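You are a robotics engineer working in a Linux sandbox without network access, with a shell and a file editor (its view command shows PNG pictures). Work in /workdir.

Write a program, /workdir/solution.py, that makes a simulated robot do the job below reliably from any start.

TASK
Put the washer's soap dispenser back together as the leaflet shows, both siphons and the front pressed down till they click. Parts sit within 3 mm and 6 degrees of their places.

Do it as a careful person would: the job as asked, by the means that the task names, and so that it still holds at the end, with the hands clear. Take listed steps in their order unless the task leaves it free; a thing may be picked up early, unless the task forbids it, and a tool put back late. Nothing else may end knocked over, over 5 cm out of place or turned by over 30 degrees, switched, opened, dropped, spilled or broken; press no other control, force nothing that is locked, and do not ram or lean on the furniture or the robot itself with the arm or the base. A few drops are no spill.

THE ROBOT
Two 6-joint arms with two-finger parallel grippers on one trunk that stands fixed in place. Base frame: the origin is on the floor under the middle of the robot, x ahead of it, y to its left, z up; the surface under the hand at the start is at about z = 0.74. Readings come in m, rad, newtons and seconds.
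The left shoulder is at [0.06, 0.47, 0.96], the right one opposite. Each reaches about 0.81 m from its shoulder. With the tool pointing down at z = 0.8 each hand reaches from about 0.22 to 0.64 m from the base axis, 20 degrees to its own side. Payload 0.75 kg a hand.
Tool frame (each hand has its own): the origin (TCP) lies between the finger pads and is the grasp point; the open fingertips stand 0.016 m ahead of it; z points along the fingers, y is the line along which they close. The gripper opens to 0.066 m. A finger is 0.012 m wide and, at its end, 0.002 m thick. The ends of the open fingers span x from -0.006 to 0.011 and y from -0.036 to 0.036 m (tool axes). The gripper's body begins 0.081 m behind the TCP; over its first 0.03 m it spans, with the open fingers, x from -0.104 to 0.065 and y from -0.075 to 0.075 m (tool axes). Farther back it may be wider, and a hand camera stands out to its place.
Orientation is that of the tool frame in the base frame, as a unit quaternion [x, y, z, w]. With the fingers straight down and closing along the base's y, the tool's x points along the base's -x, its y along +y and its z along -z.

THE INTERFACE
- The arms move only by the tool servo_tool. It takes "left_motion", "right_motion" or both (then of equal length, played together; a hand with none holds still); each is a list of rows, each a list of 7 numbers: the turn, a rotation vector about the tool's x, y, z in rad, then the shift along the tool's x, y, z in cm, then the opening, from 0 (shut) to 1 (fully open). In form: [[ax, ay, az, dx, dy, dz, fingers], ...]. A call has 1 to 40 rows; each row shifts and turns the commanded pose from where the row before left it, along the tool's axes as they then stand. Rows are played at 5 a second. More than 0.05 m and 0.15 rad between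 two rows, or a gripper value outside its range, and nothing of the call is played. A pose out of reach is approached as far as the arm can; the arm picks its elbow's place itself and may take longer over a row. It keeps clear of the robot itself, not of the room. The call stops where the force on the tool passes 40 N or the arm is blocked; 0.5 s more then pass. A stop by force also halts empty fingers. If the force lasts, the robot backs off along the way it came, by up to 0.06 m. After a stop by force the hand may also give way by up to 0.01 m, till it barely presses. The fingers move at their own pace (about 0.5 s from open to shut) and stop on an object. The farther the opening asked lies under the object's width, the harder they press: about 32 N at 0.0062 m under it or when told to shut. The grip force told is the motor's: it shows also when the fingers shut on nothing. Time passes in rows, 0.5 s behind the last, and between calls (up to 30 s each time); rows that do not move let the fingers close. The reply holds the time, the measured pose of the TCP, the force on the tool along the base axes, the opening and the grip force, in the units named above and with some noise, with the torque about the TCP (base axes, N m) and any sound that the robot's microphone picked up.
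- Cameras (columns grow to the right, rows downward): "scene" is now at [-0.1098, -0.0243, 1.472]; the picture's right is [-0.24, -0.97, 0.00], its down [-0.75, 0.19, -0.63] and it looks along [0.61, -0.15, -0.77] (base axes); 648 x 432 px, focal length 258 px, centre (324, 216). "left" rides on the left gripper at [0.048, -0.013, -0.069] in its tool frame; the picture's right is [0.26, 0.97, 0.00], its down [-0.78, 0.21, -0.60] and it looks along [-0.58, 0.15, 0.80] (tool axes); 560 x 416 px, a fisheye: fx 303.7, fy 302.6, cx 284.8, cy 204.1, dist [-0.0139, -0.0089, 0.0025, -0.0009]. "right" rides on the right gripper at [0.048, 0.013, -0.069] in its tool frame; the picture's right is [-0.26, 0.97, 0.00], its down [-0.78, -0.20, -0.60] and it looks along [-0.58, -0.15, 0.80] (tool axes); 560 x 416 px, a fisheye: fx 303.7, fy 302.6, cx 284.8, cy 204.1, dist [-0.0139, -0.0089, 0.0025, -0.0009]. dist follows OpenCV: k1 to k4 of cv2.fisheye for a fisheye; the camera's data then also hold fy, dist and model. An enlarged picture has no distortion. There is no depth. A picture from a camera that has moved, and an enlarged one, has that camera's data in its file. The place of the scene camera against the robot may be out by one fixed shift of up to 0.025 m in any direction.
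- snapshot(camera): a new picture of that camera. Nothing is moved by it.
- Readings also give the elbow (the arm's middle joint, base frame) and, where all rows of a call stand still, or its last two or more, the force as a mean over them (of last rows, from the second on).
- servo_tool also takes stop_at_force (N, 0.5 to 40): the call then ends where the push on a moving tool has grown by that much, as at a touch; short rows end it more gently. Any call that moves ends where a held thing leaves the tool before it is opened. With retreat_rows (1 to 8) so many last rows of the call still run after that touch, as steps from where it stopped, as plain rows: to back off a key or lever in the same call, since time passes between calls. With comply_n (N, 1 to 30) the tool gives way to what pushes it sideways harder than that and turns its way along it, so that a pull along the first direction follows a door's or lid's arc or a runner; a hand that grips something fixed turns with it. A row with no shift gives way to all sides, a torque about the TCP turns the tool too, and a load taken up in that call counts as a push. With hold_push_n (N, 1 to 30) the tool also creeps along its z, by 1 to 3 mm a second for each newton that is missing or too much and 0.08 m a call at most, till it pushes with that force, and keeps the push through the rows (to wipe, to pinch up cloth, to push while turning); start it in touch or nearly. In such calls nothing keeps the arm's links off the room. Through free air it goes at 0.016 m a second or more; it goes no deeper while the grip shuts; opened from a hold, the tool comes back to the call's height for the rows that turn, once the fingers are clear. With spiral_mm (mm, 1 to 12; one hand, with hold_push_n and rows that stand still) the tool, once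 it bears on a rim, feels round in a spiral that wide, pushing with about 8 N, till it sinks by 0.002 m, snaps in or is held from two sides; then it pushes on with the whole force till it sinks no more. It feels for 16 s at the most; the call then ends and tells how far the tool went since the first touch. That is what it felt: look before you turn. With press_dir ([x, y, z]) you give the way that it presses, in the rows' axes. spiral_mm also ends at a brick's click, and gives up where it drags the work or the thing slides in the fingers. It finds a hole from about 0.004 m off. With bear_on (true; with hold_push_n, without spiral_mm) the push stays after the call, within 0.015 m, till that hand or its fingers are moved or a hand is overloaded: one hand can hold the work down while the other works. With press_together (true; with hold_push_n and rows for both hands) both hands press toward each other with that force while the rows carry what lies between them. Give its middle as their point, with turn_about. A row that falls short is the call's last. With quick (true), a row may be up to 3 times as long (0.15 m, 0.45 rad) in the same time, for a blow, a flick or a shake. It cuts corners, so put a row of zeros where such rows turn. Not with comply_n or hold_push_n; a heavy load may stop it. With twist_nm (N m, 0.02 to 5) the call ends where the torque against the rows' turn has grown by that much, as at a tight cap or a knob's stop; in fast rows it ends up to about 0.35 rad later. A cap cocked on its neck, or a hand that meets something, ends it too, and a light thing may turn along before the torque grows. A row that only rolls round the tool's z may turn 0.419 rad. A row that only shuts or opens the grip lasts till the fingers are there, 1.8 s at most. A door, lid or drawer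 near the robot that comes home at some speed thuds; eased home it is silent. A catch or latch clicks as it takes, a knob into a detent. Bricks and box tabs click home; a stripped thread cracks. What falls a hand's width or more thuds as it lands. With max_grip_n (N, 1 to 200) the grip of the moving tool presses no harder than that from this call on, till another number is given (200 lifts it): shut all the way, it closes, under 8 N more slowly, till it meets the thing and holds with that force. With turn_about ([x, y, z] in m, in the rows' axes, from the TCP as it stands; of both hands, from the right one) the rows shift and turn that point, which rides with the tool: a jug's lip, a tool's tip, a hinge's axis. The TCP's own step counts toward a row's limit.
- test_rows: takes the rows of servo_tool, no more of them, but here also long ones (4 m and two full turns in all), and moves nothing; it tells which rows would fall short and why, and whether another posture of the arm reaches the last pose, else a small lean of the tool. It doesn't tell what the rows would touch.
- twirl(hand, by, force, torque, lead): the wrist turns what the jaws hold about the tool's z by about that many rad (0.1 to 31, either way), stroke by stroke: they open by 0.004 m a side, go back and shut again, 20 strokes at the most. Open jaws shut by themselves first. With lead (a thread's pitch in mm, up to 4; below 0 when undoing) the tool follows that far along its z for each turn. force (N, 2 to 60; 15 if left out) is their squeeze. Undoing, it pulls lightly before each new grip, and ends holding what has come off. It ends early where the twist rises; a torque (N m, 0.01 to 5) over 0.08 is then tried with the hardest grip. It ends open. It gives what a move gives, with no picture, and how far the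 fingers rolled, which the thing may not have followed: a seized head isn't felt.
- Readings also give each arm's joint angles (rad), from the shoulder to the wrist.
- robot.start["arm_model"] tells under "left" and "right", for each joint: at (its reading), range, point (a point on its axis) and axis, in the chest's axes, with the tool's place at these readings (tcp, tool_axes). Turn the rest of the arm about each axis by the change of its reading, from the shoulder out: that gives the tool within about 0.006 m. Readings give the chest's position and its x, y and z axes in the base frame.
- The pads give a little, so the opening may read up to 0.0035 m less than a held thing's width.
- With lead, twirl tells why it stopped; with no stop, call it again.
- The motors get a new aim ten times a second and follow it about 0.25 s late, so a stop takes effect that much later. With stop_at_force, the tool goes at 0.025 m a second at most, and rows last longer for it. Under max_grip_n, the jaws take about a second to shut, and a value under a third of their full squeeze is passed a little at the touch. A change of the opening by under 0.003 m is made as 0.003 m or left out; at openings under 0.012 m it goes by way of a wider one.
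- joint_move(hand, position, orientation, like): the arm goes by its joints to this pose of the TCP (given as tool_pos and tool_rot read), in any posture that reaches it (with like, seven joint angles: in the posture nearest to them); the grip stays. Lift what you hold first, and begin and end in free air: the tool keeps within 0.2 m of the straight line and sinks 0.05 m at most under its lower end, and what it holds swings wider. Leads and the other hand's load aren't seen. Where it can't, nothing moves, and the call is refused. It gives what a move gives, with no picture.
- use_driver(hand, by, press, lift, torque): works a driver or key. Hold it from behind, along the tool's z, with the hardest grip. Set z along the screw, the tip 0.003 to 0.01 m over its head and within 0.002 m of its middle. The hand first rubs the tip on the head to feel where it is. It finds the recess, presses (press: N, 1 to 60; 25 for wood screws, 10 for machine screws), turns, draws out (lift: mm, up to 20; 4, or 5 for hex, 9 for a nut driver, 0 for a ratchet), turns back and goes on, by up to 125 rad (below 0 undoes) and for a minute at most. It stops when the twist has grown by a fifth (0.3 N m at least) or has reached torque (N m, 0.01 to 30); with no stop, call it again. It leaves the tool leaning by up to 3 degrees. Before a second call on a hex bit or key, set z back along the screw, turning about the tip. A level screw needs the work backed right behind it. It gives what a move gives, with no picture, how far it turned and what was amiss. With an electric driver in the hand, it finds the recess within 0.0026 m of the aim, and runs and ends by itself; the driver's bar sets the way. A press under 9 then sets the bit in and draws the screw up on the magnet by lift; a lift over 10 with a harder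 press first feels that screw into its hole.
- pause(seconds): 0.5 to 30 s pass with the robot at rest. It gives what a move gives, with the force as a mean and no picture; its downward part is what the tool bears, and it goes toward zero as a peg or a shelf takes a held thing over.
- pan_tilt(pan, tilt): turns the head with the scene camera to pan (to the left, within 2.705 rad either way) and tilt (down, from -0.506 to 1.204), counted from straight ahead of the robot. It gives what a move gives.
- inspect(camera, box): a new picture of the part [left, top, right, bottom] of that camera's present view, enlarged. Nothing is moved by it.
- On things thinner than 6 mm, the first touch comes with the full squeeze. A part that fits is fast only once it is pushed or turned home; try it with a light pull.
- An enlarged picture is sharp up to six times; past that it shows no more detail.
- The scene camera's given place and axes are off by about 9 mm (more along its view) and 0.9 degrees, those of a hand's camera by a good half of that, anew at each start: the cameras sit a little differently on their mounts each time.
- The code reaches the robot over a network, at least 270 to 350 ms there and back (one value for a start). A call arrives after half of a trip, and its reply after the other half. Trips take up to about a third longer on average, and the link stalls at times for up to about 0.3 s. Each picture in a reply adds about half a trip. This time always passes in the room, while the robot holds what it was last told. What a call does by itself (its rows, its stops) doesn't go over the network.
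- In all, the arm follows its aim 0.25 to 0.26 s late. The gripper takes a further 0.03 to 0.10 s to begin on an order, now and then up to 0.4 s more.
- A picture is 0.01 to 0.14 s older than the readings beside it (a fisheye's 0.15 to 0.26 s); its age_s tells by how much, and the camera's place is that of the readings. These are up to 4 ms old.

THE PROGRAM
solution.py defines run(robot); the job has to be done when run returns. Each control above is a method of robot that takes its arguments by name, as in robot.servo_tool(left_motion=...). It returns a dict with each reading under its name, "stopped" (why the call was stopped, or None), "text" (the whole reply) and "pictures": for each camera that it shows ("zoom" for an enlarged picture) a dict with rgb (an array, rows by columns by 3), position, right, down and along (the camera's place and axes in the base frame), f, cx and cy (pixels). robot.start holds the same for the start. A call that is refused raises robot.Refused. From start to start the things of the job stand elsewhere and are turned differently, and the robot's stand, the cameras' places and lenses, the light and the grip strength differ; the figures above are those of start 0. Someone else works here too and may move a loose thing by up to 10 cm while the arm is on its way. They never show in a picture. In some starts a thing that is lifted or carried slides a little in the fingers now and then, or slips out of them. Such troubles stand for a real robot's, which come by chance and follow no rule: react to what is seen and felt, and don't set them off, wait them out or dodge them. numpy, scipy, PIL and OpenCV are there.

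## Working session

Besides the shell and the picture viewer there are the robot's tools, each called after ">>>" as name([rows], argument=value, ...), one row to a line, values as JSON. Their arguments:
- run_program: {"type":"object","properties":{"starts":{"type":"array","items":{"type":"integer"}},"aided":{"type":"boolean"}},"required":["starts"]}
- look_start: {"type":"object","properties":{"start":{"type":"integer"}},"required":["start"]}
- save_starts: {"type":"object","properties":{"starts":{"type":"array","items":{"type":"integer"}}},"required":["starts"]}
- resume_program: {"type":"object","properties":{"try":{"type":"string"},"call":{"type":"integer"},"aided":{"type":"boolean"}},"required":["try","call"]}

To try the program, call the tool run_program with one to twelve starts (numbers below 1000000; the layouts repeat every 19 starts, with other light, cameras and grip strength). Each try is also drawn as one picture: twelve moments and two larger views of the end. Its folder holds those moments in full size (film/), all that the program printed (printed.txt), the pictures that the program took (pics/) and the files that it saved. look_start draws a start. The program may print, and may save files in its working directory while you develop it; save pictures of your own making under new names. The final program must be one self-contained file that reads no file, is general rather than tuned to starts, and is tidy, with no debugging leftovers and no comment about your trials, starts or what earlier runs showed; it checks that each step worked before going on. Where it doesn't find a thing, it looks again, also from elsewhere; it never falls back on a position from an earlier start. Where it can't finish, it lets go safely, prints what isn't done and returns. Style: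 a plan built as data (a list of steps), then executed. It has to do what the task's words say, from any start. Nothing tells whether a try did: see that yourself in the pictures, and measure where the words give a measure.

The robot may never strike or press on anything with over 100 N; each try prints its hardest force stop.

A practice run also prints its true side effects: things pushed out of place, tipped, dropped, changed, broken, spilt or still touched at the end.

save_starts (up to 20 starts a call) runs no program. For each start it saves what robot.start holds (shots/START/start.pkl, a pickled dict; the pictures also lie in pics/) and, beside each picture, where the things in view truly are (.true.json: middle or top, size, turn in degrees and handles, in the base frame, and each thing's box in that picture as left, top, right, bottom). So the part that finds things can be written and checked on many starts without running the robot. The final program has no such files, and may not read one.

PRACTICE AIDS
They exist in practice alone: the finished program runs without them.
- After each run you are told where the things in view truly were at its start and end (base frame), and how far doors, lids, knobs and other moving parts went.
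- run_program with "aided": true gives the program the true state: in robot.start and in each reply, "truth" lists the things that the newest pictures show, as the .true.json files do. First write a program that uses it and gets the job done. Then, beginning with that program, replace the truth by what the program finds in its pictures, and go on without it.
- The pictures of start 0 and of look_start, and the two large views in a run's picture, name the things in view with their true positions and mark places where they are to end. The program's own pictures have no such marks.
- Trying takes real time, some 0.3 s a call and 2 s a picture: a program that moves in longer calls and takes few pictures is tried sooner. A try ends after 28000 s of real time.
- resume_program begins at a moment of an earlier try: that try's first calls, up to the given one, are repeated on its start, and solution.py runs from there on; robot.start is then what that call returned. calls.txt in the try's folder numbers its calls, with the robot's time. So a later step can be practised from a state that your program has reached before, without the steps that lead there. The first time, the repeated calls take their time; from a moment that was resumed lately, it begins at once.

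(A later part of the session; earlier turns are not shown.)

```bash
cd /workdir/dev; sed -n 1,380p p7*.py
```

```text
class Part:
    """How a part is held and where it belongs. Lengths in mm, angles in degrees."""

    def __init__(self, seat, tab, thick, tips, lean, way, within, spots, clicks=False, turns=(0, 180), edge_on=False):
        self.seat = pose(np.array(seat) * MM)               # in the tray's frame
        self.tab = flat(tab[0] * MM, 0, 0, tab[1] * DEG)    # the fingers close along its y
        self.thick, self.tips = thick * MM, tips * MM       # what lies between the pads, and the height of the fingertips
        self.lean = lean * DEG                              # the best lean of the hand
        self.way = np.array(way) * MM                       # the way in, counted from the seat; it begins in free air
        self.within = within * MM                           # how exactly it has to begin
        self.clicks, self.turns = clicks, np.array(turns) * DEG
        self.edge_on = edge_on                              # the holding hand sees too little of it, so the other one watches
        # Where else to take it once it has toppled: a point, the axis that the fingers close along, what lies between them.
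        self.spots = [(pose(np.array(point) * MM, ACROSS[axis]), span * MM) for point, axis, span in spots]

    def gap(self, A, B):
        """The gap between two poses of the part, whichever way round it is."""
        return min((gap(A @ flat(0, 0, 0, turn), B) for turn in self.turns), key=lambda miss: np.linalg.norm(miss[3:]))


def straight(*heights):
    return [(0, 0, z) for z in heights]


ACROSS = {"x": (0, 0, np.pi / 2), "y": (0, 0, 0), "z": (np.pi / 2, 0, 0)}
BY_THE_BODY = ([((x, 0, z), "y", 45) for x in (-28, 0, 28) for z in (9, 20)]
               + [((x, y, 20), "z", 40) for x in (-30, 30) for y in (-19, 19)] + [((x, 0, 20), "z", 40) for x in (-38, 38)])
BY_THE_STEM = [((0, 0, z), axis, 14) for z in (9, 17) for axis in "xy"]
BY_THE_EDGES = [((0, 0, z), "y", 58) for z in (12, 22)] + [((0, y, 16), "x", 3.2) for y in (-21, 0, 21)]
BY_A_HOOK = [((-12, y, 45), "y", 26.4) for y in (-43.1, 43.1)]

# The front goes down outside the wall, comes up against it, and feels from side to side for its hooks to drop in.
HOOK_ON = [(14, 0, 42), (4, 0, 37), (-2, 0, 27), (-2.5, 0, 18), (-3, 2.5, 17.5), (-3.5, -2.5, 17), (-3.5, 0, 16), (-3.5, 0, 8), (-3.5, 0, 0)]

PARTS = {
    "insert": Part((-76.75, 31, 4.2), (0, 90), 6, 41, -20, straight(49, 37, 25, 12, 0), 1.3, BY_THE_BODY),
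    "bleach siphon": Part((5, 31, 7), (0, 0), 6, 39, -15, straight(32.5, 22, 11, 0), .9, BY_THE_STEM, clicks=True),
    "softener siphon": Part((78, 31, 7), (0, 0), 6, 39, -15, straight(32.5, 22, 11, 0), .9, BY_THE_STEM, clicks=True),
    "divider": Part((-20, -27.5, 4.2), (0, 0), 27.6, 46.5, -15, straight(49, 37, 25, 12, 0), 1.1, BY_THE_EDGES),
    "front": Part((130.3, 0, 0), (4, 90), 18, 59, 0, HOOK_ON, 1.3, BY_A_HOOK, clicks=True, turns=(0,), edge_on=True),
}


# ---------------------------------------------------------------- the job

TABLE = 0.74
FARTHEST = .6                       # how far ahead a part may be looked for; beyond lies the leaflet
CLEAR = TABLE + .108                # a height that is clear of everything on the table
LOW = TABLE + .048                  # and one that is clear of the empty board's pegs
GAPE = 18 * MM                      # how much wider than a thing the fingers open to take it
FEEL = [(0, 0), (1.5, 0), (0, 1.5), (-1.5, 0), (0, -1.5), (3, 0), (0, 3), (-3, 0), (0, -3), (3, 0), (0, 0)]     # mm
PARK = {"left": flat(.42, .33, 1.02, 0) @ DOWN, "right": flat(.42, -.38, 1.02, 0) @ DOWN}
# How the tray stands by the board: where its front end points, how far its middle is from the board's edge, and
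# between which x. End on, the front is put on in the middle of the table and not at its edge.
STANDS = {"alongside": (np.pi, .076, (.372, .372)), "end on": (-np.pi / 2, .165, (.35, .4))}
MEETING = (.38, -.02, .97)          # where one hand passes a part to the other
UP = np.array([0, 0, 1.])
SOMEWHAT_LIKE, VERY_LIKE = 1.5, 2.1  # likenesses that are worth a closer look, and that end a search

# A way to take a thing: the tool's pose and the direction that it comes from, both in the thing's frame.
Grip = collections.namedtuple("Grip", "arm hold up thick by_tab")


def pinch(height, yaw=0.0, lean=0.0):
    """The tool's pose with its pads round the z axis and its fingertips down to that height."""
    tips = (-7 * MM * np.sin(lean), 0, height + 4.8 * MM * abs(np.sin(lean)))
    return flat(0, 0, 0, yaw) @ pose(tips) @ DOWN @ pose(turn=(0, lean, 0)) @ pose(-TIPS)


def opening(thick):
    return min(thick + GAPE, Arm.FULL_WIDTH)


def box_round(middle, reach):
    """The corners of a flat box on the table."""
    return np.array([(middle[0] + x, middle[1] + y, TABLE + z) for x in (-reach[0], reach[0]) for y in (-reach[1], reach[1]) for z in (0, .06)])


def lying(name):
    """Turns that topple a part, spread over the ways in which it can lie."""
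    if name == "front":
        return [pose(turn=(0, side * np.pi / 2, 0)) for side in (1, -1)]
    return [pose(turn=(0, tilt, 0)) @ flat(0, 0, 0, yaw) for tilt in np.array([25, 47, 67, 90, 115, 143, 170]) * DEG
            for yaw in np.linspace(0, np.pi, 2 * int(3.6 * np.sin(tilt) + .5), endpoint=False)]


def lookalikes(shape, T):
    """Poses in which a toppled part looks much the same: turned round on the spot, or with its bulk kept in place."""
    yield nudge(T @ pose(shape.middle), np.r_[0, 0, 0, 0, 0, np.pi]) @ pose(-shape.middle)
    for turn in ((np.pi, 0, 0), (0, 0, np.pi / 2), np.pi * unit(np.array([1., 1, 0]))):
        yield T @ pose(shape.bulk, turn) @ pose(-shape.bulk)


def best(options):
    return max(options, key=lambda option: option[0], default=(None, None))[1]


class Job:
    """What is known of the table, and the steps of the plan."""

    def __init__(self, robot):
        self.left, self.right, self.head = Arm(robot, "left"), Arm(robot, "right"), Head(robot)
        self.where = {}     # the pose of each thing, as last seen
        self.board = None   # and of the draining board
        self.stand = None   # how the tray is to stand
        self.seated = []    # the parts that are in the tray
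        self.load = None    # the part in a hand
        self.grip = None    # how it was taken
        self.held = None    # its pose in the tool's frame
        self.picked = None  # its pose where it was picked up
        self.failed = []    # the tool's poses at which taking a part has not worked

    def other_arm(self, arm):
        return self.left if arm is self.right else self.right

    def carries(self, arm):
        return bool(self.load) and arm is self.grip.arm

    def loose(self):
        return [name for name in PARTS if name not in self.seated + [self.load]]

    # ---- looking

    def others(self, name):
        """The things that may hide the named one or be in the way."""
        return [(SHAPES[other], T) for other, T in self.where.items() if other not in [name] + self.seated * (name == "tray")]

    def riders(self, name):
        return [(SHAPES[part], PARTS[part].seat) for part in self.seated if name == "tray"]

    def found(self, name, T):
        self.where[name] = T
        if name == "tray":
            self.where.update({part: T @ PARTS[part].seat for part in self.seated})

    def upright(self, view, name, middle, reach):
        """The best fit of a thing that stands within reach of a spot, turned any way."""
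        shape = SHAPES[name]
        if name == "tray":
            return view.find(shape, flat(*middle, TABLE, 0), reach, np.pi, rise=.03, tip=DEG, riders=self.riders(name), tries=6)
        return surest(view.find(shape, flat(*middle, TABLE + 4 * MM, yaw), reach, np.pi / 2, 5 * MM, (4 if name == "insert" else 1) * DEG,
                                [(SHAPES["tray"], self.where["tray"])], tries=6)
                      for yaw in (np.pi / 2, -np.pi / 2)[:3 - len(PARTS[name].turns)])

    def refit(self, view, name, T, swing=6 * DEG, tip=3 * DEG, reach=25 * MM, tries=4):
        """The best fit near a pose, marked down where the part cannot be."""
        fit = view.find(SHAPES[name], T, reach, swing, 14 * MM, tip, [(SHAPES["tray"], self.where["tray"])], tries=tries, any_pose=True)
        return fit._replace(merit=fit.merit - 2 * (fit.T[0, 3] > FARTHEST))

    def scan(self, view, name, middle, reach):
        """The likeliest few ways in which a part stands or lies within reach of a spot."""
        shape = SHAPES[name]
        fits = [self.refit(view, name, self.upright(view, name, middle, reach).T)]
        spots = [(pixel, view.spot(pixel, TABLE)[:2]) for pixel in view.patches(shape.colour)[1]]
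        pixels = [pixel for pixel, spot in spots if np.abs(spot - middle).max() < reach + .05 and spot[0] < FARTHEST]
        for pixel, turn in itertools.product(pixels[:2], lying(name)):
            spot = view.spot(pixel, TABLE + 6 * MM - shape.bottom(turn @ pose(-shape.middle)))
            near, tries = (50 * MM, 6) if name == "front" else (20 * MM, 2)
            fits.append(self.refit(view, name, pose(spot) @ turn @ pose(-shape.middle), np.pi, 10 * DEG, near, tries))
        kept = []
        for fit in sorted(fits, key=lambda fit: -fit.merit):
            if all(np.linalg.norm(PARTS[name].gap(other.T, fit.T) / np.repeat([.04, 12 * DEG], 3)) > 1 for other in kept):
                kept.append(fit)
        return kept[:5]

    def cover_others(self, view, name):
        """Leave out of a picture the other things of the same colour."""
        for other, T in self.where.items():
            if other != name and SHAPES[other].colour == SHAPES[name].colour:
                fit = view.find(SHAPES[other], T, 30 * MM, 6 * DEG, 12 * MM, 3 * DEG, self.others(other), self.riders(other))
                view.cover(apply(inv(view.camera) @ (fit.T if fit.quality > .45 else T), SHAPES[other].corners), 4)
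        return view

    def look_down(self, spot, height):
        """A picture of a spot from above, by a free hand; None if none gets there."""
        options = []
        for arm, yaw, lean in itertools.product((self.right, self.left), np.arange(-3, 4) * 30 * DEG, (0, 20 * DEG, 40 * DEG)):
            T = flat(*spot, TABLE, yaw) @ DOWN @ pose(turn=(0, -lean, 0)) @ pose((-height / 8, 0, -height / np.cos(lean / 2)))
            if not self.carries(arm) and arm.room(T) > 0:
                options.append((min(arm.room(T), .3) - .5 * lean - .1 * abs(yaw) + .1 * (arm is self.right), (arm, T)))
        if options:
            arm, T = best(options)
            arm.grip(Arm.FULL_WIDTH)
            arm.move(T)
            view = arm.look()
            self.park(arm)
            return view

    def views(self, name):
        """Pictures to look for a thing in, each with the middle and the reach of what it covers."""
        if name in self.where:
            spot = self.where[name][:2, 3]
            yield self.head.look(box_round(spot, .15 + SHAPES[name].bounds[1, [0, 0]] / 2)), spot, .15
        for spot in ((.42, -.3), (.42, 0), (.42, .3)):
            yield self.head.look(box_round(spot, (.24, .24))), spot, .22
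        for spot in itertools.product((.28, .48), (-.35, -.1, .15)):
            yield self.look_down(spot, .22), spot, .14

    def second_look(self, first, name, fits):
        """Tell from two pictures together how a part lies. Returns the poses that may be right, each with its likeness."""
        shape, options = SHAPES[name], []
        spot = apply(fits[0].T, shape.middle)[:2]
        second = self.cover_others(self.look_down(spot, .11 + 1.3 * shape.bounds[1, 1]) or first, name)
        poses = [fit.T for fit in fits + self.scan(second, name, spot, .09)]
        poses += [twin for T in poses if tilt_of(T) > 25 * DEG for twin in lookalikes(shape, T)]
        for T in poses:
            a, b = (self.refit(view, name, T) for view in (first, second))
            likeness = (a.merit + b.merit - np.linalg.norm(gap(a.T, b.T)[3:])) / 2 + .15 * (tilt_of(b.T) < 10 * DEG)
            if b.quality > .45 and likeness > SOMEWHAT_LIKE:
                options.append((likeness, b.T))
        return options

    def search(self, name):
        """Look for a thing from one place after another."""
        options = []
        for view, spot, reach in self.views(name):
            if view and name == "tray":
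                fit = self.upright(view, name, spot, reach)
                if fit.quality > .5:
                    return self.found(name, fit.T)
            elif view:
                fits = self.scan(self.cover_others(view, name), name, spot, reach)
                if fits[0].merit > SOMEWHAT_LIKE:
                    options += self.second_look(view, name, fits)
                if any(likeness > VERY_LIKE for likeness, _ in options):
                    break
        if not options:
            raise Trouble("the %s is not in sight" % name, name)
        self.found(name, best(options))

    def survey(self):
        """Find everything with the scene camera."""
        fit = self.upright(self.head.look(box_round((.41, .12), (.19, .24))), "tray", (.42, .14), .13)
        self.found("tray", fit.T) if fit.quality > .55 else self.search("tray")
        tray = self.where["tray"]
        self.head.shift[2] += TABLE - tray[2, 3]
        self.found("tray", flat(*tray[:2, 3], TABLE, yaw_of(tray)))
        view = self.head.look(box_round((.4, -.27), (.18, .29)))
        board = view.find(SHAPES["board"], flat(.4, -.27, TABLE, -np.pi / 2), .12, .4, tip=DEG).T
        self.board = surest(view.find(SHAPES["board"], board @ pose((x, 0, 0)), .03, .02, tip=DEG) for x in (-.06, 0, .06)).T
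        for name in PARTS:
            fit = self.upright(view, name, (.4, -.13 if name == "insert" else -.3), .2)
            self.found(name, fit.T) if fit.quality > .5 else self.search(name)
            view.cover(apply(inv(view.camera) @ self.where[name], SHAPES[name].corners), 2)

    def align_head(self, offset):
        """A hand has found a part that far from where the scene camera put it: the same goes for the others."""
        if np.linalg.norm(offset) < 40 * MM:
            self.head.shift, self.board = self.head.shift + offset, nudge(self.board, offset)
            self.where.update({name: nudge(self.where[name], offset) for name in self.loose()})

    def find_near(self, view, name, reach, tip=None):
        """Find a thing in a hand's picture within reach of where it was last seen, unless it shows better farther off."""
        shape, guess, beside = SHAPES[name], self.where[name], (self.others(name), self.riders(name))
        fit = view.find(shape, guess, reach, min(8 * DEG, 4 * reach), min(reach / 2, 12 * MM), tip or min(4 * DEG, 2.6 * reach),
                        *beside, tries=8 if reach > 20 * MM else 4)
        if fit.quality < .55:
            far = view.find(shape, guess, .1, 30 * DEG, 8 * MM, 2 * DEG, *beside)
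            fit = far if far.merit > 1.25 * fit.merit else fit
        if fit.quality < (.3 if name in ("tray", self.load) else .4) or np.abs(gap(guess, fit.T)[:3]).max() > 1.3 * reach + 10 * MM:
            raise Trouble("the %s is not where it was" % name, name)
        return fit.T

    def see(self, arm, name, reach, tip=None):
        """Take a picture of a thing with a hand's camera and find it there."""
        points = apply(self.where[name], [c + d * reach for c in SHAPES[name].corners for d in (-1, 1)])
        return self.find_near(arm.look(None if name == "tray" else points), name, reach, tip)

    # ---- moving

    def over(self, arm, T, height=CLEAR):
        """The pose raised until the fingers and what they hold are at that height or above it."""
        lowest = min(apply(T, TIPS)[2], SHAPES[self.load].bottom(T @ self.held) if self.carries(arm) else np.inf)
        return lifted(T, max(0, height - lowest))

    def rise(self, arm):
        goal = self.over(arm, arm.tool)
        if goal[2, 3] > arm.tool[2, 3] + 5 * MM:
            arm.move(goal, .06)

    def low_way(self, T):
        """Poses and speeds that take the front to above a pose just clear of the board. It falls over if it is dropped
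        while moving broadside, so it travels end first and creeps the last bit."""
        arm = self.grip.arm
        start, end = (self.over(arm, tool, LOW) @ self.held for tool in (arm.tool, T @ inv(self.held)))
        way, turning = [(end, .02)], end @ pose((.04, 0, 0))
        dx, dy = gap(start, turning)[:2]
        if np.hypot(dx, dy) > .08:
            yaw = np.arctan2(dy, dx) + np.pi / 2
            way = [(flat(*start[:3, 3], yaw), .12), (flat(*turning[:3, 3], yaw), .12), (turning, .12)] + way
        return [(start, .06)] + way

    def is_free(self, way):
        """Whether the part in the hand can follow a way without coming near anything."""
        poses = [nudge(A, s * gap(A, B)) for (A, _), (B, _) in zip(way, way[1:]) for s in np.linspace(0, 1, 12)]
        near = any(other.meets(SHAPES[self.load], inv(at) @ T, 6 * MM) for T in poses for other, at in self.others(self.load))
        return not near and min(self.grip.arm.room(T @ inv(self.held)) for T in poses) > 0

    def carry(self, T):
        """Bring the part in the hand to above a pose, over everything unless there is a low way."""
        arm, way = self.grip.arm, self.low_way(T)
        if self.load == "front" and self.is_free(way):
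            for goal, speed in way:
                arm.move(goal @ inv(self.held), speed)
        else:
            self.rise(arm)
            arm.move(self.over(arm, T @ inv(self.held)))

    def before(self, name, grip, spare):
        """The tool's pose for a grip, drawn back until the fingertips are that far from the thing."""
        depth = (SHAPES[name].corners @ grip.up).max() - apply(grip.hold, TIPS) @ grip.up
        return self.where[name] @ pose(grip.up * (depth + spare)) @ grip.hold

    def vantage(self, name, grip):
        """The tool's pose for a first look at a part, on the way to a grip."""
        return self.over(grip.arm, self.before(name, grip, 42 * MM))

    def take(self, name, grip):
        """Come up to a thing, led by the hand's camera, and shut the fingers on it. Returns its pose in the hand."""
        arm, side = grip.arm, grip.arm.side
        arm.grip(opening(grip.thick))
        try:
            for _ in range(4):
                arm.settle(self.before(name, grip, 5 * MM), .8 * MM, PADS)
                self.found(name, self.see(arm, name, 10 * MM))
                up, to_go = self.where[name][:3, :3] @ grip.up, gap(arm.tool, self.where[name] @ grip.hold)[:3]
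                if np.linalg.norm(np.cross(to_go, up)) < 1.5 * MM:
                    break
            arm.shift(up * (to_go @ up))
        except Trouble as trouble:
            raise Trouble(str(trouble), name)
        self.found(name, self.see(arm, name, 5 * MM))
        if np.linalg.norm(gap(arm.tool, self.where[name] @ grip.hold)[:3]) > 6 * MM:
            raise Trouble("the %s hand has not got round the %s" % (side, name))
        held = inv(arm.tool) @ self.where[name]
        arm.grip(0)
        if abs(arm.width - grip.thick) > 2.2 * MM + .06 * grip.thick:
            raise Trouble("the %s hand has missed the %s" % (side, name), name)
        return held

    def let_go(self, arm):
        arm.grip(arm.width + 15 * MM)
        if self.carries(arm):
            self.load = None
        self.rise(arm)

    def park(self, arm):
        """Move a hand out of the way, opening it first unless it carries a part."""
        if arm.opening == 0 and not self.carries(arm):
            self.let_go(arm)
        self.rise(arm)
        if np.linalg.norm(gap(arm.tool, PARK[arm.side])[:3]) > .03:
            arm.move(PARK[arm.side])

    def clear_away(self):
        for arm in sorted((self.left, self.right), key=self.carries):
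            self.park(arm)

    def get_ready(self):
        """Park the hands and find the fingers in their cameras, if need be against another background."""
        self.clear_away()
        for arm in (self.left, self.right):
            arm.find_fingers()
            for back in (.13, .18):
                if arm.sureness < .72:
                    arm.move(nudge(PARK[arm.side], np.array([-back, 0, -back / 2])))
                    arm.find_fingers()
            if not arm.sureness:
                raise Trouble("the %s hand's fingers are not seen" % arm.side)
        self.clear_away()

    def recover(self, trouble):
        """Back off after a trouble, and find again what has gone."""
        lost = [trouble.lost]
        if self.load:
            arm, name = self.grip.arm, self.load
            arm.grip(0)
            if arm.clicked and PARTS[name].clicks:
```

```bash
cd /workdir/dev; sed -n 381,730p p7*.py
```

```text
                self.load = None
                self.seated.append(name)
            elif arm.width < 2 * MM:
                self.where[name], self.load, lost = arm.tool @ self.held, None, lost + [name]
        self.clear_away()
        for name in ["tray"] + self.loose():
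            if name in lost:
                self.search(name)

    # ---- the tray

    def bring_tray(self, stand=None):
        """Take the tray by its middle wall and set it beside the board."""
        self.stand = stand or self.stand
        heading, distance, ahead = STANDS[self.stand]
        self.clear_away()
        arm, tray = self.right if self.carries(self.left) else self.left, self.where["tray"]
        loose = [(SHAPES[name], self.where[name]) for name in self.loose()]
        edge = max(apply(T, shape.corners)[:, 1].max() for shape, T in loose + [(SHAPES["board"], self.board)])
        x = np.clip(apply(self.board, (-.1, 0, 0))[0], *ahead)
        spin, goal = (max(.35, x - .022), edge + .16), flat(x, max(.02, edge + distance), TABLE, heading)
        holds = [pose((8 * MM, 3.5 * MM, 0)) @ pinch((43.5 if self.seated else 32) * MM, yaw) for yaw in (0, np.pi)]
        stops = [flat(*spin, TABLE, yaw) for yaw in (yaw_of(tray), heading) if abs(wrap(yaw_of(tray) - heading)) > 5 * DEG] + [goal]
        hold = max(holds, key=lambda hold: min(.5, *(arm.room(T @ hold) for T in [tray] + stops)) - .05 * abs(wrap(yaw_of(goal @ hold @ DOWN) + .8)))
        arm.move(self.over(arm, tray @ hold))
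        self.found("tray", arm.level(self.see(arm, "tray", 45 * MM), yaw_of(tray)))
        offset = (self.where["tray"] - tray)[:3, 3]
        hold = inv(self.take("tray", Grip(arm, hold, UP, 3 * MM, False)))
        for T in [self.where["tray"]] + [nudge(T, np.array([0, offset[1], self.where["tray"][2, 3] - TABLE])) for T in stops]:
            arm.move(lifted(T @ hold, 8 * MM), .1)
            self.found("tray", T)
        arm.move(lifted(T @ hold, -MM), .03)
        self.clear_away()
        self.search("tray")
        miss = gap(nudge(self.where["tray"], offset), T)
        if np.hypot(*miss[:2]) > .04 or abs(miss[5]) > 12 * DEG:
            raise Trouble("the tray has not come along")

    # ---- choosing a grip

    def room(self, arm, T):
        return min(arm.room(lifted(T, dz)) for dz in (0, CLEAR - TABLE))

    def seat_for(self, name, arm, hold):
        """The way round in its seat (tray's frame) that leaves the arm most room with that hold, and that room."""
        seats = [PARTS[name].seat @ flat(0, 0, 0, turn) for turn in PARTS[name].turns]
        return max(((self.room(arm, self.where["tray"] @ seat @ hold), seat) for seat in seats), key=lambda option: option[0])

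    def tab_grips(self, name, arm):
        """The grips on a part's tab with which the arm reaches its seat, each with its worth."""
        part = PARTS[name]
        for yaw, lean in itertools.product((0, np.pi), np.arange(-35, 11, 5) * DEG):
            hold = part.tab @ pinch(part.tips, yaw, lean)
            room = self.seat_for(name, arm, hold)[0]
            if room > 0:
                yield min(room, .3) - .2 * abs(lean - part.lean) - 2 * (lean - part.lean) ** 2, Grip(arm, hold, UP, part.thick, True)

    def other_grips(self, name, arm):
        """The grips from above on a toppled part, with the fingertips no lower than just on the table."""
        shape, T = SHAPES[name], self.where[name]
        for (spot, thick), roll, flip in itertools.product(PARTS[name].spots, np.arange(0, 360, 12) * DEG, (0, np.pi)):
            tool = T @ spot @ pose(turn=(0, roll, 0)) @ flat(0, 0, 0, flip) @ pose(-PADS)
            if tool[2, 2] < -.7:
                hand = gripper(opening(thick))
                sunk = max(0, shape.bottom(T) - 1.5 * MM - hand.bottom(tool))
                hold = inv(T) @ lifted(tool, sunk)
                if sunk < 6.5 * MM and not any(shape.meets(gripper(width), hold, MM) for width in (opening(thick), thick + 7 * MM)):
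                    yield -1 - tool[2, 2] - 40 * sunk, Grip(arm, hold, -hold[:3, 2], thick, False)

    def reachable(self, name, grips):
        """Those of the grips that can be had where the part lies, marked down near other things and where they have failed."""
        shape, T = SHAPES[name], self.where[name]
        for worth, grip in grips:
            tool, hand = T @ grip.hold, gripper(opening(grip.thick))
            if tool[2, 2] < -.7 and hand.bottom(tool) > shape.bottom(T) - 2 * MM:
                room = min(self.room(grip.arm, tool), grip.arm.room(self.vantage(name, grip)))
                if room > 0:
                    near = sum(any(other.meets(hand, inv(at) @ tool, margin) for other, at in self.others(name)) for margin in (-2 * MM, 2 * MM))
                    failed = sum(np.linalg.norm(gap(tool, other) / np.repeat([20 * MM, 15 * DEG], 3)) < 1 for other in self.failed)
                    yield worth + min(room, .3) - .4 * near - .2 * failed - .3 * (grip.arm is self.left), grip

    def meeting(self, name, first):
        """The pose in which to hold out a part taken with the first grip, and the other hand's grip on its tab."""
        giver, taker, options = first.arm, self.other_arm(first.arm), []
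        for worth, second in self.tab_grips(name, taker):
            if not gripper(first.thick).meets(gripper(opening(second.thick)), inv(first.hold) @ second.hold, 4 * MM):
                a, b = first.hold[:3, 2], second.hold[:3, 2]
                facing = aligned([unit(a - b), unit(a + b)], [(0, 1 if giver is self.right else -1, 0), -UP]) @ pose(-first.hold[:3, 3])
                for turn in itertools.product((0, .3, -.3), (0, .4, -.4), (0,)):
                    T = pose(MEETING, turn) @ facing
                    room = min(giver.room(T @ first.hold), taker.room(T @ second.hold))
                    if room > .1:
                        options.append((worth + min(room, .5) - .1 * np.abs(turn).sum(), (T, second)))
        return best(options)

    def choose(self, name):
        """The best grip on a part: by its tab, or else one that leaves the tab free for the other hand."""
        arms = (self.right, self.left)
        options = list(self.reachable(name, [option for arm in arms for option in self.tab_grips(name, arm)]))
        if tilt_of(self.where[name]) > 25 * DEG:
            others = self.reachable(name, [option for arm in arms for option in self.other_grips(name, arm)])
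            others = sorted(others, key=lambda option: -option[0])[:24]
            options += itertools.islice(((worth, grip) for worth, grip in others if self.meeting(name, grip)), 1)
        return best(options)

    # ---- a part

    def pinched(self, name, held):
        """The pose in the hand with the tab flat between the pads."""
        tab = held @ PARTS[name].tab
        across = tab[:3, 1] * np.sign(tab[1, 1])
        held = pose(PADS, np.cross(across, [0, 1, 0])) @ pose(-PADS) @ held
        return nudge(held, np.array([0, -(held @ PARTS[name].tab)[1, 3], 0]))

    def check_load(self):
        if self.grip.arm.width < 2 * MM:
            raise Trouble("the %s has slipped out of the fingers" % self.load)

    def see_load(self, view):
        """Find how the part lies between the pads: it may have slid or swung there."""
        arm, name, fits = self.grip.arm, self.load, []
        eye = inv(arm.tool) @ view.camera
        for drop, swing in itertools.product(np.arange(0, 19, 6) * MM, (0, -9 * DEG, 9 * DEG)):
            slip = pose(PADS + drop * -arm.tool[2, :3], (0, swing, 0)) @ pose(-PADS)
            start = inv(eye) @ self.pinched(name, slip @ self.held)
            lever = np.eye(6)
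            lever[:3, 3:] = np.cross(apply(inv(eye), PADS) - start[:3, 3], np.eye(3))
            axes = np.kron(np.eye(2), eye[:3, :3]) @ lever
            belief = axes.T @ np.diag(np.array([3 * MM, .7 * MM, 3 * MM, .7 * DEG, 5 * DEG, .7 * DEG]) ** -2.) @ axes
            fits.append(view.fit(SHAPES[name], start, belief, [(SHAPES["tray"], inv(view.camera) @ self.where["tray"])]))
            if fits[0].quality > .65:
                break
        fit = max(fits, key=lambda fit: fit.quality + .08 * (fit is fits[0]))
        if fit.quality < .25:
            raise Trouble("the %s is not seen in the hand" % name)
        self.held = eye @ fit.T
        self.where[name] = arm.tool @ self.held

    def lookout(self, arm):
        """The pose from which a hand sees the tray and the back of the front."""
        seat, squint = self.where["tray"] @ PARTS["front"].seat, (10 if arm is self.right else -10) * DEG
        return max((seat @ flat(0, 0, .165, bearing * DEG) @ flat(-.2, 0, 0, squint) @ DOWN @ pose(turn=(0, -38 * DEG, 0))
                    for bearing in (25, -25, 70, -70)), key=lambda T: min(arm.room(T), .2))

    def see_both(self, reach):
        """Find the held part and the tray in one picture."""
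        self.check_load()
        arm, first, edge_on = self.grip.arm, reach > 20 * MM, PARTS[self.load].edge_on
        view = arm.look()
        self.where[self.load] = arm.tool @ self.held
        if not edge_on:
            self.see_load(view)
        tray = self.find_near(view, "tray", reach, (3 if first else .4) * DEG)
        self.found("tray", arm.level(tray) if first else tray)
        if edge_on and not first:
            view = self.other_arm(arm).look()
            view.camera = tray @ inv(self.find_near(view, "tray", 45 * MM)) @ view.camera
            self.see_load(view)

    def approach(self, name, grip):
        """Look at a part from some way off, on the way to a grip. Returns how far it is from where it was thought."""
        arm, guess = grip.arm, self.where[name]
        arm.grip(opening(grip.thick))
        arm.move(self.vantage(name, grip))
        self.found(name, self.see(arm, name, 35 * MM, (4 if tilt_of(guess) < 10 * DEG else 8) * DEG))
        return gap(guess, self.where[name])

    def hold(self, name, grip):
        self.failed.append(self.where[name] @ grip.hold)
        held = self.take(name, grip)
        self.failed.pop()
        self.load, self.grip, self.held = name, grip, self.pinched(name, held) if grip.by_tab else held
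        grip.arm.clicked = False

    def fetch(self, name):
        """Take hold of a part on the table."""
        grip = self.choose(name)
        if grip is None and tilt_of(self.where[name]) < 25 * DEG:
            self.bring_tray()
            grip = self.choose(name)
        if grip is None:
            raise Trouble("no hand can take the %s where it lies" % name, name)
        self.park(self.other_arm(grip.arm))
        offset, seen = self.approach(name, grip), self.where[name]
        if tilt_of(seen) < 10 * DEG:
            self.align_head(offset[:3] * [1, 1, 0])
            self.found(name, seen)
        if self.room(grip.arm, seen @ grip.hold) < .08 or tilt_of(seen) > 10 * DEG and np.linalg.norm(offset[3:]) > 6 * DEG:
            grip = self.choose(name) or grip
            self.park(self.other_arm(grip.arm))
            self.approach(name, grip)
        self.hold(name, grip)
        self.picked = self.where[name]

    def hand_over(self):
        """Hold a part that had toppled out to the other hand, which takes it by its tab."""
        name, giver = self.load, self.grip.arm
        plan = self.meeting(name, self.grip._replace(hold=inv(self.held)))
        if plan is None:
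            raise Trouble("the other hand cannot take over the %s" % name)
        giver.move(lifted(giver.tool, max(0, MEETING[2] - 40 * MM - giver.tool[2, 3])), .08)
        giver.move(plan[0] @ inv(self.held))
        self.check_load()
        self.found(name, giver.tool @ self.held)
        self.approach(name, plan[1])
        self.hold(name, plan[1])
        self.let_go(giver)
        giver.shift(-70 * MM * giver.tool[:3, 2], .06)
        self.park(giver)

    def line_up(self, seat):
        """Hold the part where its way in begins. Returns how much too low it is."""
        arm, part = self.grip.arm, PARTS[self.load]
        start = pose(part.way[0]) @ seat
        for higher in (12 * MM, 0, 0, 0, 0):
            goal = lifted(self.where["tray"] @ start, higher) @ inv(self.held)
            arm.settle(goal, 3 * MM if higher else .7 * part.within, self.held[:3, 3])
            self.see_both((9 if higher else 6) * MM)
            miss = gap(arm.tool @ self.held, self.where["tray"] @ start)
            if not higher and np.hypot(*miss[:2]) < part.within and np.linalg.norm(miss[3:]) < 1.5 * DEG:
                break
        if np.hypot(*miss[:2]) > 4 * MM:
            raise Trouble("the %s does not line up with its seat" % self.load)
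        return miss[2]

    def let_down(self, too_low):
        """Follow the part's way in, feeling round where it catches. Returns whether it has gone in."""
        arm, axes = self.grip.arm, self.where["tray"][:3, :3]
        steps = np.diff(PARTS[self.load].way, axis=0)
        steps[0, 2] += too_low
        for step, after in zip(steps, [*steps[1:], None]):
            short = arm.shift(axes @ step)[2]
            if short < -4 * MM and (after is None or after[2] < -2 * MM):
                for aside in np.diff(FEEL, axis=0) * MM:
                    short = arm.shift(axes @ [*aside, 0])[2]
                    if short > -2.5 * MM:
                        break
                else:
                    return arm.clicked or after is None and short > -7 * MM
        return True

    def lower(self):
        """Carry the part to the tray and let it down into its seat."""
        arm, name = self.grip.arm, self.load
        watchers = [self.other_arm(arm)] * PARTS[name].edge_on
        if min([self.seat_for(name, arm, inv(self.held))[0]] + [watcher.room(self.lookout(watcher)) for watcher in watchers]) < 0:
            self.bring_tray()
        seat = self.seat_for(name, arm, inv(self.held))[1]
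        aside = np.array([0, 50 * MM * np.sign(arm.chain.shoulder[1]), 0])
        self.carry(nudge(self.where["tray"] @ seat, aside))
        self.see_both(30 * MM)
        self.carry(self.where["tray"] @ pose(PARTS[name].way[0]) @ seat)
        for watcher in watchers:
            watcher.grip(Arm.FULL_WIDTH)
            watcher.move(self.lookout(watcher))
        for x, y in np.array(FEEL[:5]) * MM:
            too_low, top = self.line_up(pose((x, y, 0)) @ seat), arm.tool[2, 3]
            if self.let_down(too_low):
                return self.check_load()
            arm.shift([0, 0, top + 10 * MM - arm.goal_pose[2, 3]])
            self.see_both(12 * MM)
        raise Trouble("the %s does not go into its seat" % name)

    def off_seat(self, name):
        """Look at a part in the tray. Returns how far (m) and by what turn (rad) it is off its seat."""
        arm, part = self.grip.arm, PARTS[name]
        self.found("tray", arm.level(self.see(arm, "tray", 14 * MM)))
        self.found(name, self.see(arm, name, 14 * MM))
        return part.gap(self.where["tray"] @ part.seat, self.where[name])

    def put_in(self, name):
        """Fetch a part and set it into its seat, where it has to click or to be seen in place."""
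        if name in self.seated:
            return
        if not self.load:
            self.fetch(name)
        if not self.grip.by_tab:
            self.hand_over()
        self.lower()
        arm, part = self.grip.arm, PARTS[name]
        self.where[name] = arm.tool @ self.held
        arm.press(34 if part.clicks else 4, 10 * MM)
        if part.clicks and not arm.clicked:
            raise Trouble("the %s has not clicked" % name)
        self.let_go(arm)
        if not part.clicks:
            miss = self.off_seat(name)
            if np.hypot(*miss[:2]) > 5 * MM or miss[2] > 4 * MM or np.linalg.norm(miss[3:]) > 6 * DEG:
                raise Trouble("the %s is not in its seat" % name)
        self.seated.append(name)
        self.found("tray", self.where["tray"])

    def put_back(self):
        """Set the part in the hand down where it was picked up."""
        arm = self.grip.arm
        goal = self.picked @ inv(self.held) if self.room(arm, self.picked @ inv(self.held)) > 0 else None
        if goal is None:
            goal = PARK[arm.side]
            goal = lifted(goal, TABLE + 6 * MM - SHAPES[self.load].bottom(goal @ self.held))
        arm.move(self.over(arm, goal))
        arm.settle(lifted(goal, 40 * MM))
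        for _ in range(8):
            if arm.shift([0, 0, -5 * MM])[2] < -3 * MM:
                break
        self.let_go(arm)

    def give_up(self):
        """Leave the hands empty and clear."""
        for action in [self.clear_away] + [self.put_back, self.clear_away] * bool(self.load):
            try:
                action()
            except Trouble as trouble:
                print("While letting go:", trouble)


PLAN = [
    ("get_ready",),
    ("survey",),
    ("bring_tray", "alongside"),
    ("put_in", "insert"),
    ("put_in", "bleach siphon"),
    ("put_in", "softener siphon"),
    ("put_in", "divider"),
    ("bring_tray", "end on"),
    ("put_in", "front"),
    ("clear_away",),
]
TRIES = 6


def run(robot):
    job = Job(robot)
    for number, (step, *things) in enumerate(PLAN):
        trouble = None
        for _ in range(TRIES):
            try:
                if trouble:
                    job.recover(trouble)
                getattr(job, step)(*things)
                break
            except (Trouble, robot.Refused) as new:
                trouble = new if isinstance(new, Trouble) else Trouble(str(new))
                print("Trouble:", trouble)
        else:
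            job.give_up()
            print("Not done:", "; ".join(" ".join(left) for left in PLAN[number:]))
            return
    print("The dispenser is put together.")
```

```bash
cd /workdir/dev; cat dbg.py x_slip.py ds.sh dr.sh lg.sh sm.py; ls ../runs | tail -30
```

```text
# ================================================================ development hooks
import pickle as _pk, time as _time, traceback as _tb
np.set_printoptions(precision=1, suppress=True, linewidth=200)
_LOG = open("log.txt", "w"); _S = dict(n=0, depth=0, t=0, view=None, items=[], job=None, tag="")
_NAME = {id(s): n for n, s in SHAPES.items()}
def _log(*a): print("%3d %5.0f" % (_S["n"], _S["t"]), "  " * _S["depth"] + " ".join(str(x) for x in a), file=_LOG, flush=True)
def _f(d): return "%s mm %s deg" % (d[:3] * 1e3, d[3:] / DEG)
def _p(T): return "(%.1f %.1f %.1f) yaw %.1f tilt %.1f" % (*(T[:3, 3] * 1e3), yaw_of(T) / DEG, tilt_of(T) / DEG)
def _flush():
    v = _S["view"]
    if v is None: return
    im = v.rgb[:, :, ::-1]; im = np.ascontiguousarray(np.clip(im * 235 / np.percentile(im, 99), 0, 255).astype("u1"))
    txt = ["%d %s" % (v._n, v._tag)]
    for shape, T, others, q in _S["items"]:
        _, px, _, sg = v.edges(shape, T, others)
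        for p in px: cv2.circle(im, tuple(np.rint(p * 16).astype(int)), 13, (0, 0, 255) if _NAME.get(id(shape)) == "tray" else (255, 0, 255), -1, cv2.LINE_AA, 4)
        txt.append("%s %.2f" % (_NAME.get(id(shape), "")[:6], q))
    for c, w in (((0, 0, 0), 3), ((255, 255, 255), 1)): cv2.putText(im, " ".join(txt), (5, 18), 0, .55, c, w)
    cv2.imwrite("v%03d.jpg" % v._n, im, [cv2.IMWRITE_JPEG_QUALITY, 85])
    with open("views.pkl", "ab") as f: _pk.dump((cv2.imencode(".png", v.rgb.astype("u1"))[1], v.f, v.centre, v._n, v._tag, v.camera, np.packbits(v.hidden), v._calls, [(_NAME.get(id(s)), T, [(_NAME[id(a)], b) for a, b in o], q) for s, T, o, q in _S["items"]]), f)
    _S["view"] = None
_vi = View.__init__
def _init(self, p):
    _flush(); _vi(self, p); self._n, self._tag, self._calls, self._in = _S["n"], _S["tag"], [], 0; _S["view"], _S["items"] = self, []
View.__init__ = _init
_find, _fit = View.find, View.fit
def _findw(self, shape, guess, *a, **k):
    self._in += 1; t = _time.process_time(); F = _find(self, shape, guess, *a, **k); self._in -= 1
    back = inv(self.camera); self._calls.append((_NAME[id(shape)], guess, a[:4], {**k, **{o: [(_NAME[id(s)], T) for s, T in (a[i] if len(a) > i else k.get(o, ()))] for i, o in ((4, "others"), (5, "riders"))}}))
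    if _S.get("quiet"): return F
    others = a[4] if len(a) > 4 else k.get("others", ())
    if self is _S["view"]: _S["items"].append((shape, back @ F.T, [(s, back @ T) for s, T in others], F.quality))
    _log("find", _NAME[id(shape)], "q%.2f m%.1f" % (F.quality, F.merit), _p(F.T), "d", _f(gap(guess, F.T)), "%.1fs" % (_time.process_time() - t)); return F
def _fitw(self, shape, start, belief, others=(), **k):
    F = _fit(self, shape, start, belief, others, **k)
    if not self._in and id(shape) in _NAME:
        _S["fits"].append((shape, F.T, others, F.quality))
    return F
View.find = _findw
View.fit = lambda self, shape, start, belief, others=(), blurs=(3, 2, 1.2, 1.2), riders=(): _fitw(self, shape, start, belief, others, blurs=blurs, riders=riders)
def _wrap(cls, name, after):
    f = getattr(cls, name)
    def g(self, *a, **k):
        n = _S["n"]; r = f(self, *a, **k); _log(name, after(self, a, k, r, _S["n"] - n)); return r
    setattr(cls, name, g)
_wrap(Arm, "move", lambda s, a, k, r, n: "%s bend %.2f miss %s" % (_p(a[0] @ DOWN), s.q[2], _f(gap(a[0], s.tool))))
_wrap(Arm, "settle", lambda s, a, k, r, n: "x%d bend %.2f miss %s" % (n, s.q[2], _f(gap(a[0], s.tool))))
_wrap(Arm, "shift", lambda s, a, k, r, n: "%s short %s F %s" % (np.array(a[0]) * 1e3, r * 1e3, s.force))
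_wrap(Arm, "press", lambda s, a, k, r, n: "clicked %s after %d" % (s.clicked, n))
_wrap(Arm, "_bear", lambda s, a, k, r, n: "%.0f N: %s F %s clicks %d w %.1f" % (a[0], _p(s.tool @ DOWN), s.force, s.clicked, s.width * 1e3))
_wrap(Arm, "grip", lambda s, a, k, r, n: "%.1f -> %.1f" % (a[0] * 1e3, s.width * 1e3))
_wrap(Arm, "find_fingers", lambda s, a, k, r, n: "%.2f %s" % (s.sureness, s.eye[:3, 3] * 1e3))
_wrap(Arm, "level", lambda s, a, k, r, n: "bias %s" % (s.bias[3:] / DEG))
_fo = Arm._follow
def _follow(self, *legs):
    _fo(self, *legs)
    with open("joints.pkl", "ab") as f: _pk.dump((_S["n"], self.side, len(legs), [np.array(l) for l in legs], self.q, self.sag, self.way, self.force), f)
Arm._follow = _follow
_S["fits"] = []; _sl = Job.see_load
def _see_load(self, view):
    _S["fits"].clear(); before = self.held
    try: _sl(self, view)
    finally:
        fs = _S["fits"]; it = max(fs, key=lambda it: it[3] + .08 * (it is fs[0])); _S["items"].append(it)
        _log("fit", self.load, "q%.2f first %.2f" % (it[3], fs[0][3]), "d", _f(gap(before, self.held)))
Job.see_load = _see_load
_scan = Job.scan
def _scanw(self, view, name, *a, **k):
    _S["quiet"] = True; t = _time.process_time()
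    try: R = _scan(self, view, name, *a, **k)
    finally: _S["quiet"] = False
    for F in R[:3] if isinstance(R, list) else [R]: _log("find", name, "q%.2f m%.2f" % (F.quality, F.merit), _p(F.T), "scan %.1fs" % (_time.process_time() - t))
    F = R[0] if isinstance(R, list) else R
    if view is _S["view"]: _S["items"].append((SHAPES[name], inv(view.camera) @ F.T, [], F.quality))
    return R
Job.scan = _scanw
_refit = Job.refit
def _refitw(self, *a, **k):
    was = _S.get("quiet"); _S["quiet"] = True
    try: return _refit(self, *a, **k)
    finally: _S["quiet"] = was
Job.refit = _refitw
_wrap(Job, "second_look", lambda s, a, k, r, n: " ".join("%.2f t%.0f" % (l, tilt_of(T) / DEG) for l, T in sorted(r, key=lambda o: -o[0])[:8]))
_sweep = Arm.sweep
def _sweepw(self, *a):
    r = _sweep(self, *a); _log("sweep", r and (len(r), self.q, r[-1])); return r
Arm.sweep = _sweepw
def _rel(job, name):
    T = inv(job.where["tray"] @ PARTS[name].seat) @ job.grip.arm.tool @ job.held
    if T[0, 0] < 0: T = T @ flat(0, 0, 0, np.pi)
    return "off seat " + _f(gap(np.eye(4), T)) + " pads " + _f(gap(np.eye(4), inv(job.held) @ pose(PADS)))[:20]
_wrap(Job, "see_both", lambda s, a, k, r, n: _rel(s, s.load))
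_wrap(Job, "off_seat", lambda s, a, k, r, n: "%s %s" % (a[0], _f(r)))
_wrap(Job, "line_up", lambda s, a, k, r, n: "%d calls" % n)
_wrap(Job, "choose", lambda s, a, k, r, n: r and "%s tab %s thick %.1f hold %s tool %s" % (r.arm.side, r.by_tab, r.thick * 1e3, r.hold[:3, 3] * 1e3, _p(s.where[a[0]] @ r.hold @ DOWN)))
_wrap(Job, "hand_over", lambda s, a, k, r, n: "done")
def _step(name):
    f = getattr(Job, name)
    def g(self, *a, **k):
        _S["job"] = self; _S["tag"] = " ".join([name, *[x for x in a if isinstance(x, str)]]); _log("==", _S["tag"])
        if _S["depth"] == 0:
            with open("state%03d.pkl" % _S["n"], "wb") as o: _pk.dump((name, [x if isinstance(x, str) else (str(x), x.lost) for x in a], _state(self), _S.get("step")), o)
            if name != "recover": _S["step"] = (name, *a)
        _S["depth"] += 1
        try: return f(self, *a, **k)
        except Trouble as e: _log("!! TROUBLE", e); raise
        finally: _S["depth"] -= 1
    setattr(Job, name, g)
def _state(job):
    plain = lambda o: {k: v for k, v in vars(o).items() if k not in ("robot", "chain")}
    return {k: plain(v) if isinstance(v, (Arm, Head)) else (v.arm.side, *v[1:]) if isinstance(v, Grip) else v for k, v in vars(job).items()}
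for _n in {s[0] for s in PLAN} - {"clear_away"} | {"recover"}: _step(_n)
class _Robot:
    def __init__(self, r): self._r, self.start, self.Refused = r, r.start, r.Refused
    def __getattr__(self, name):
        def call(**k):
            r = getattr(self._r, name)(**k); _S["n"] += 1; _S["t"] = r.get("time", _S["t"])
            extra = [l for l in r["text"].splitlines() if not l.startswith(("time", "left_", "right_", "chest", "head", "left joints", "right joints", "stops so far"))]
            if name == "servo_tool" and extra: _log("   >", " | ".join(extra)[:260])
            return r
        return call
_run = run
def run(robot):
    try:
        if _RESUME:
            import base64, zlib
            start, n, (name, a, state, step) = _pk.loads(zlib.decompress(base64.b64decode(_RESUME)))
            r = _Robot(robot); r.start = start; _S["n"] = n
            with open("start.pkl", "wb") as o: _pk.dump(start, o)
            for side in ("left", "right", "scene"): start["pictures"][side]["rgb"] = np.zeros(start["pictures"][side]["rgb"], "u1")
            def init(job, robot):
                job.left, job.right, job.head = Arm(r, "left"), Arm(r, "right"), object.__new__(Head); job.head.robot = r
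                for k, v in state.items():
                    if k in ("left", "right", "head"): vars(getattr(job, k)).update(v)
                    elif k == "grip" and v: job.grip = Grip(getattr(job, v[0]), *v[1:])
                    else: setattr(job, k, v)
                if name == "recover": _S["step"] = step; job.recover(Trouble(*a[0]))
            Job.__init__ = init
            del PLAN[:PLAN.index(step if name == "recover" else (name, *a))]
            _run(r)
        else:
            with open("start.pkl", "wb") as o: _pk.dump({**{k: v for k, v in robot.start.items() if k != "truth"}, "pictures": {k: {**v, "rgb": v["rgb"].shape} for k, v in robot.start["pictures"].items()}}, o)
            _run(_Robot(robot))
    except Exception: _log(_tb.format_exc()); print(_tb.format_exc()[-600:])
    finally: _flush()
_TRUE = {"insert": "prewash insert", "divider": "soap divider", "front": "dispenser front"}
_D = dict(left=None, count={}, rng=None)
def _truth(self, name):
    truth = self.left.robot._r.snapshot(camera="scene").get("truth"); _S["n"] += 1
    if truth:
        truth = truth["things"] if isinstance(truth, dict) else truth
        for t in truth:
            if t["name"] == _TRUE.get(name, name): _log("TRUTH", name, np.array(t["centre"]) * 1e3, t["yaw"], t.get("tilt"))
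_hold = Job.hold
def _holdw(self, name, grip):
    _hold(self, name, grip)
    _D["rng"] = _D["rng"] or np.random.default_rng(int(abs(self.where["tray"][1, 3]) * 1e7) + _SEED)
    _D["left"] = None
    if name[:3] in _WHICH and grip.by_tab and _D["count"].get(name, 0) < _TIMES:
        _D["count"][name] = _D["count"].get(name, 0) + 1
        _D["left"] = int(_D["rng"].uniform(*_ROWS)); _log("WILL DROP at row", _D["left"])
Job.hold = _holdw
_getattr = _Robot.__getattr__
def _ga(self, name):
    call = _getattr(self, name)
    def slipping(**k):
        job = _S["job"]
        if _D["left"] is None or not job.load or job.grip.arm.side + "_motion" not in k: return call(**k)
        key = job.grip.arm.side + "_motion"; rows = k[key]
        if len(rows) <= _D["left"]: _D["left"] -= len(rows); return call(**k)
        n, _D["left"] = _D["left"], None
        wide = (job.grip.thick + .0035) / .066
        rows = [r if i < n else r[:6] + [wide] for i, r in enumerate(rows[:n + 4])][-38:] + [[0] * 6 + [wide]] * 2
        r = dict(call(**{key: rows})); _log("DROPPED", job.load, _p(job.grip.arm.tool @ job.held)); arm = job.grip.arm
        arm._note(r); arm.goal = arm.q; arm.aim = arm._led(arm.q)
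        raise Trouble("dropped")
    return slipping if name == "servo_tool" else call
_Robot.__getattr__ = _ga
_search = Job.search
def _searchw(self, name):
    try: _search(self, name)
    finally:
        if name != "tray": _log("SEARCHED", _p(self.where[name] @ pose(SHAPES[name].middle))); _truth(self, name)
Job.search = _searchw
_WHICH, _TIMES, _ROWS, _SEED = "fro", 4, (8, 130), 0
TRIES = 9
#!/bin/bash
for r in /workdir/runs/$1*; do echo "## $r"; awk '/WILL DROP/{on=1} on' $r/log.txt | grep -E "WILL|SEARCHED|TRUTH|TROUBLE|hand_over|press |Error|line_up" | grep -v "TROUBLE dropped" | sed -E 's/^ *//; s/ +/ /g' | cut -d' ' -f1,3- | awk '/no hand can/{n++} n<2' | cut -c1-120 | head -${2:-30}; done
#!/bin/bash
for r in /workdir/runs/$1*; do echo "## $r"; grep -E "DROPPED|SEARCHED|TRUTH|TROUBLE|choose|hand_over|press |Error" $r/log.txt | sed -E 's/^ *//; s/ +/ /g; s/!! TROUBLE/!!/; s/hold \[[^]]*\]//; s/ siphon//' | cut -d' ' -f1,3- | awk '/DROPPED/{on=1; next} /has slipped out/{next} /press/{if(on) print; on=0; next} on||/!!/{k=$0; sub(/^[0-9]+ /,"",k); if(!(k in s)) print; s[k]=1}' | cut -c1-110; done
#!/bin/bash
# lg.sh RUN lo hi [filter]
awk -v lo=$2 -v hi=$3 '$1>=lo && $1<=hi' $(ls -d /workdir/runs/$1* | head -1)/log.txt | grep -v "stops so far" | grep -Ev "${4:-^$}" | sed -E 's/ +/ /g; s/\[ /[/g; s/ [0-9.]+s$//' | cut -d' ' -f1,3- | cut -c1-160
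"""sm.py FROM [TO]: short summaries"""
import sys,glob,re
lo=int(sys.argv[1]); hi=int(sys.argv[2]) if len(sys.argv)>2 else 9999
for r in sorted(glob.glob('/workdir/runs/*')):
    n=r.split('/')[-1]
    if not n[:3].isdigit() or not lo<=int(n[:3])<=hi: continue
    try: L=open(r+'/log.txt').read().splitlines()
    except OSError: print(n,'no log'); continue
    print('#',n,L[-1][:9] if L else ''); cur=''; q={}; out=[]
    def flush():
        global cur,q,out
        if cur and (q or out): print('  ',cur,' '.join('%s%.2f'%kv for kv in q.items()),'|',' '.join(out))
        q={}; out=[]
    lastf=''; lastz=0
    for l in L:
        t=l[10:].strip()
        if t.startswith('=='): flush(); lastz=0; cur=l[:3]+' '+t[3:].replace('put_in ','')[:8]
        elif m:=re.match(r'(find|fit) (\w+).*? q([\d.]+)',t):
            k='h' if m[1]=='fit' else 't' if m[2]=='tray' else 'p'; q[k]=min(q.get(k,1),float(m[3]))
        elif t.startswith('!!'): out.append('@%s %s'%(l[:3],t[11:100].replace('the right hand was stopped: stopped in ','')))
        elif t.startswith('see_both'):
            z=float(re.findall(r'-?[\d.]+',t.split('pads')[1])[2]); off=re.findall(r'-?[\d.]+',t)[:2]
            if abs(z-lastz)>2: out.append('z%.0f'%z); lastz=z
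        elif t.startswith('line_up'): out.append('L%s(%s,%s)'%(t.split()[1],*off))
        elif t.startswith('shift') and out and out[-1][0] in 'Ls': out.append('s%.0f'%float(re.search(r'short \[(.*?)\]',t)[1].split()[-1]))
        elif t.startswith('_bear') and not t.startswith('_bear 0'): lastf=t.split()[1]
        elif t.startswith('press'): out.append(('click' if 'True' in t else 'press')+lastf)
        elif t.startswith('off_seat'): out.append('['+' '.join('%.0f'%float(x) for x in re.findall(r'-?[\d.]+',t))+']')
        elif t.startswith('>') and 'heard: snap' not in t and 'stop' not in t: out.append('@%s %s'%(l[:3],t[:50]))
        elif 'Traceback' in t or 'Error' in l: out.append(l[:100])
    flush()
031_start24
031_start25
031_start26
031_start27
031_start28
032_start2
032_start3
032_start5
032_start7
033_start11
033_start14
033_start8
033_start9
034_start29
034_start30
034_start31
034_start32
034_start33
034_start34
034_start35
034_start36
034_start37
034_start38
035_start31
035_start32
035_start36
035_start37
036_start21
036_start24
036_start30
```

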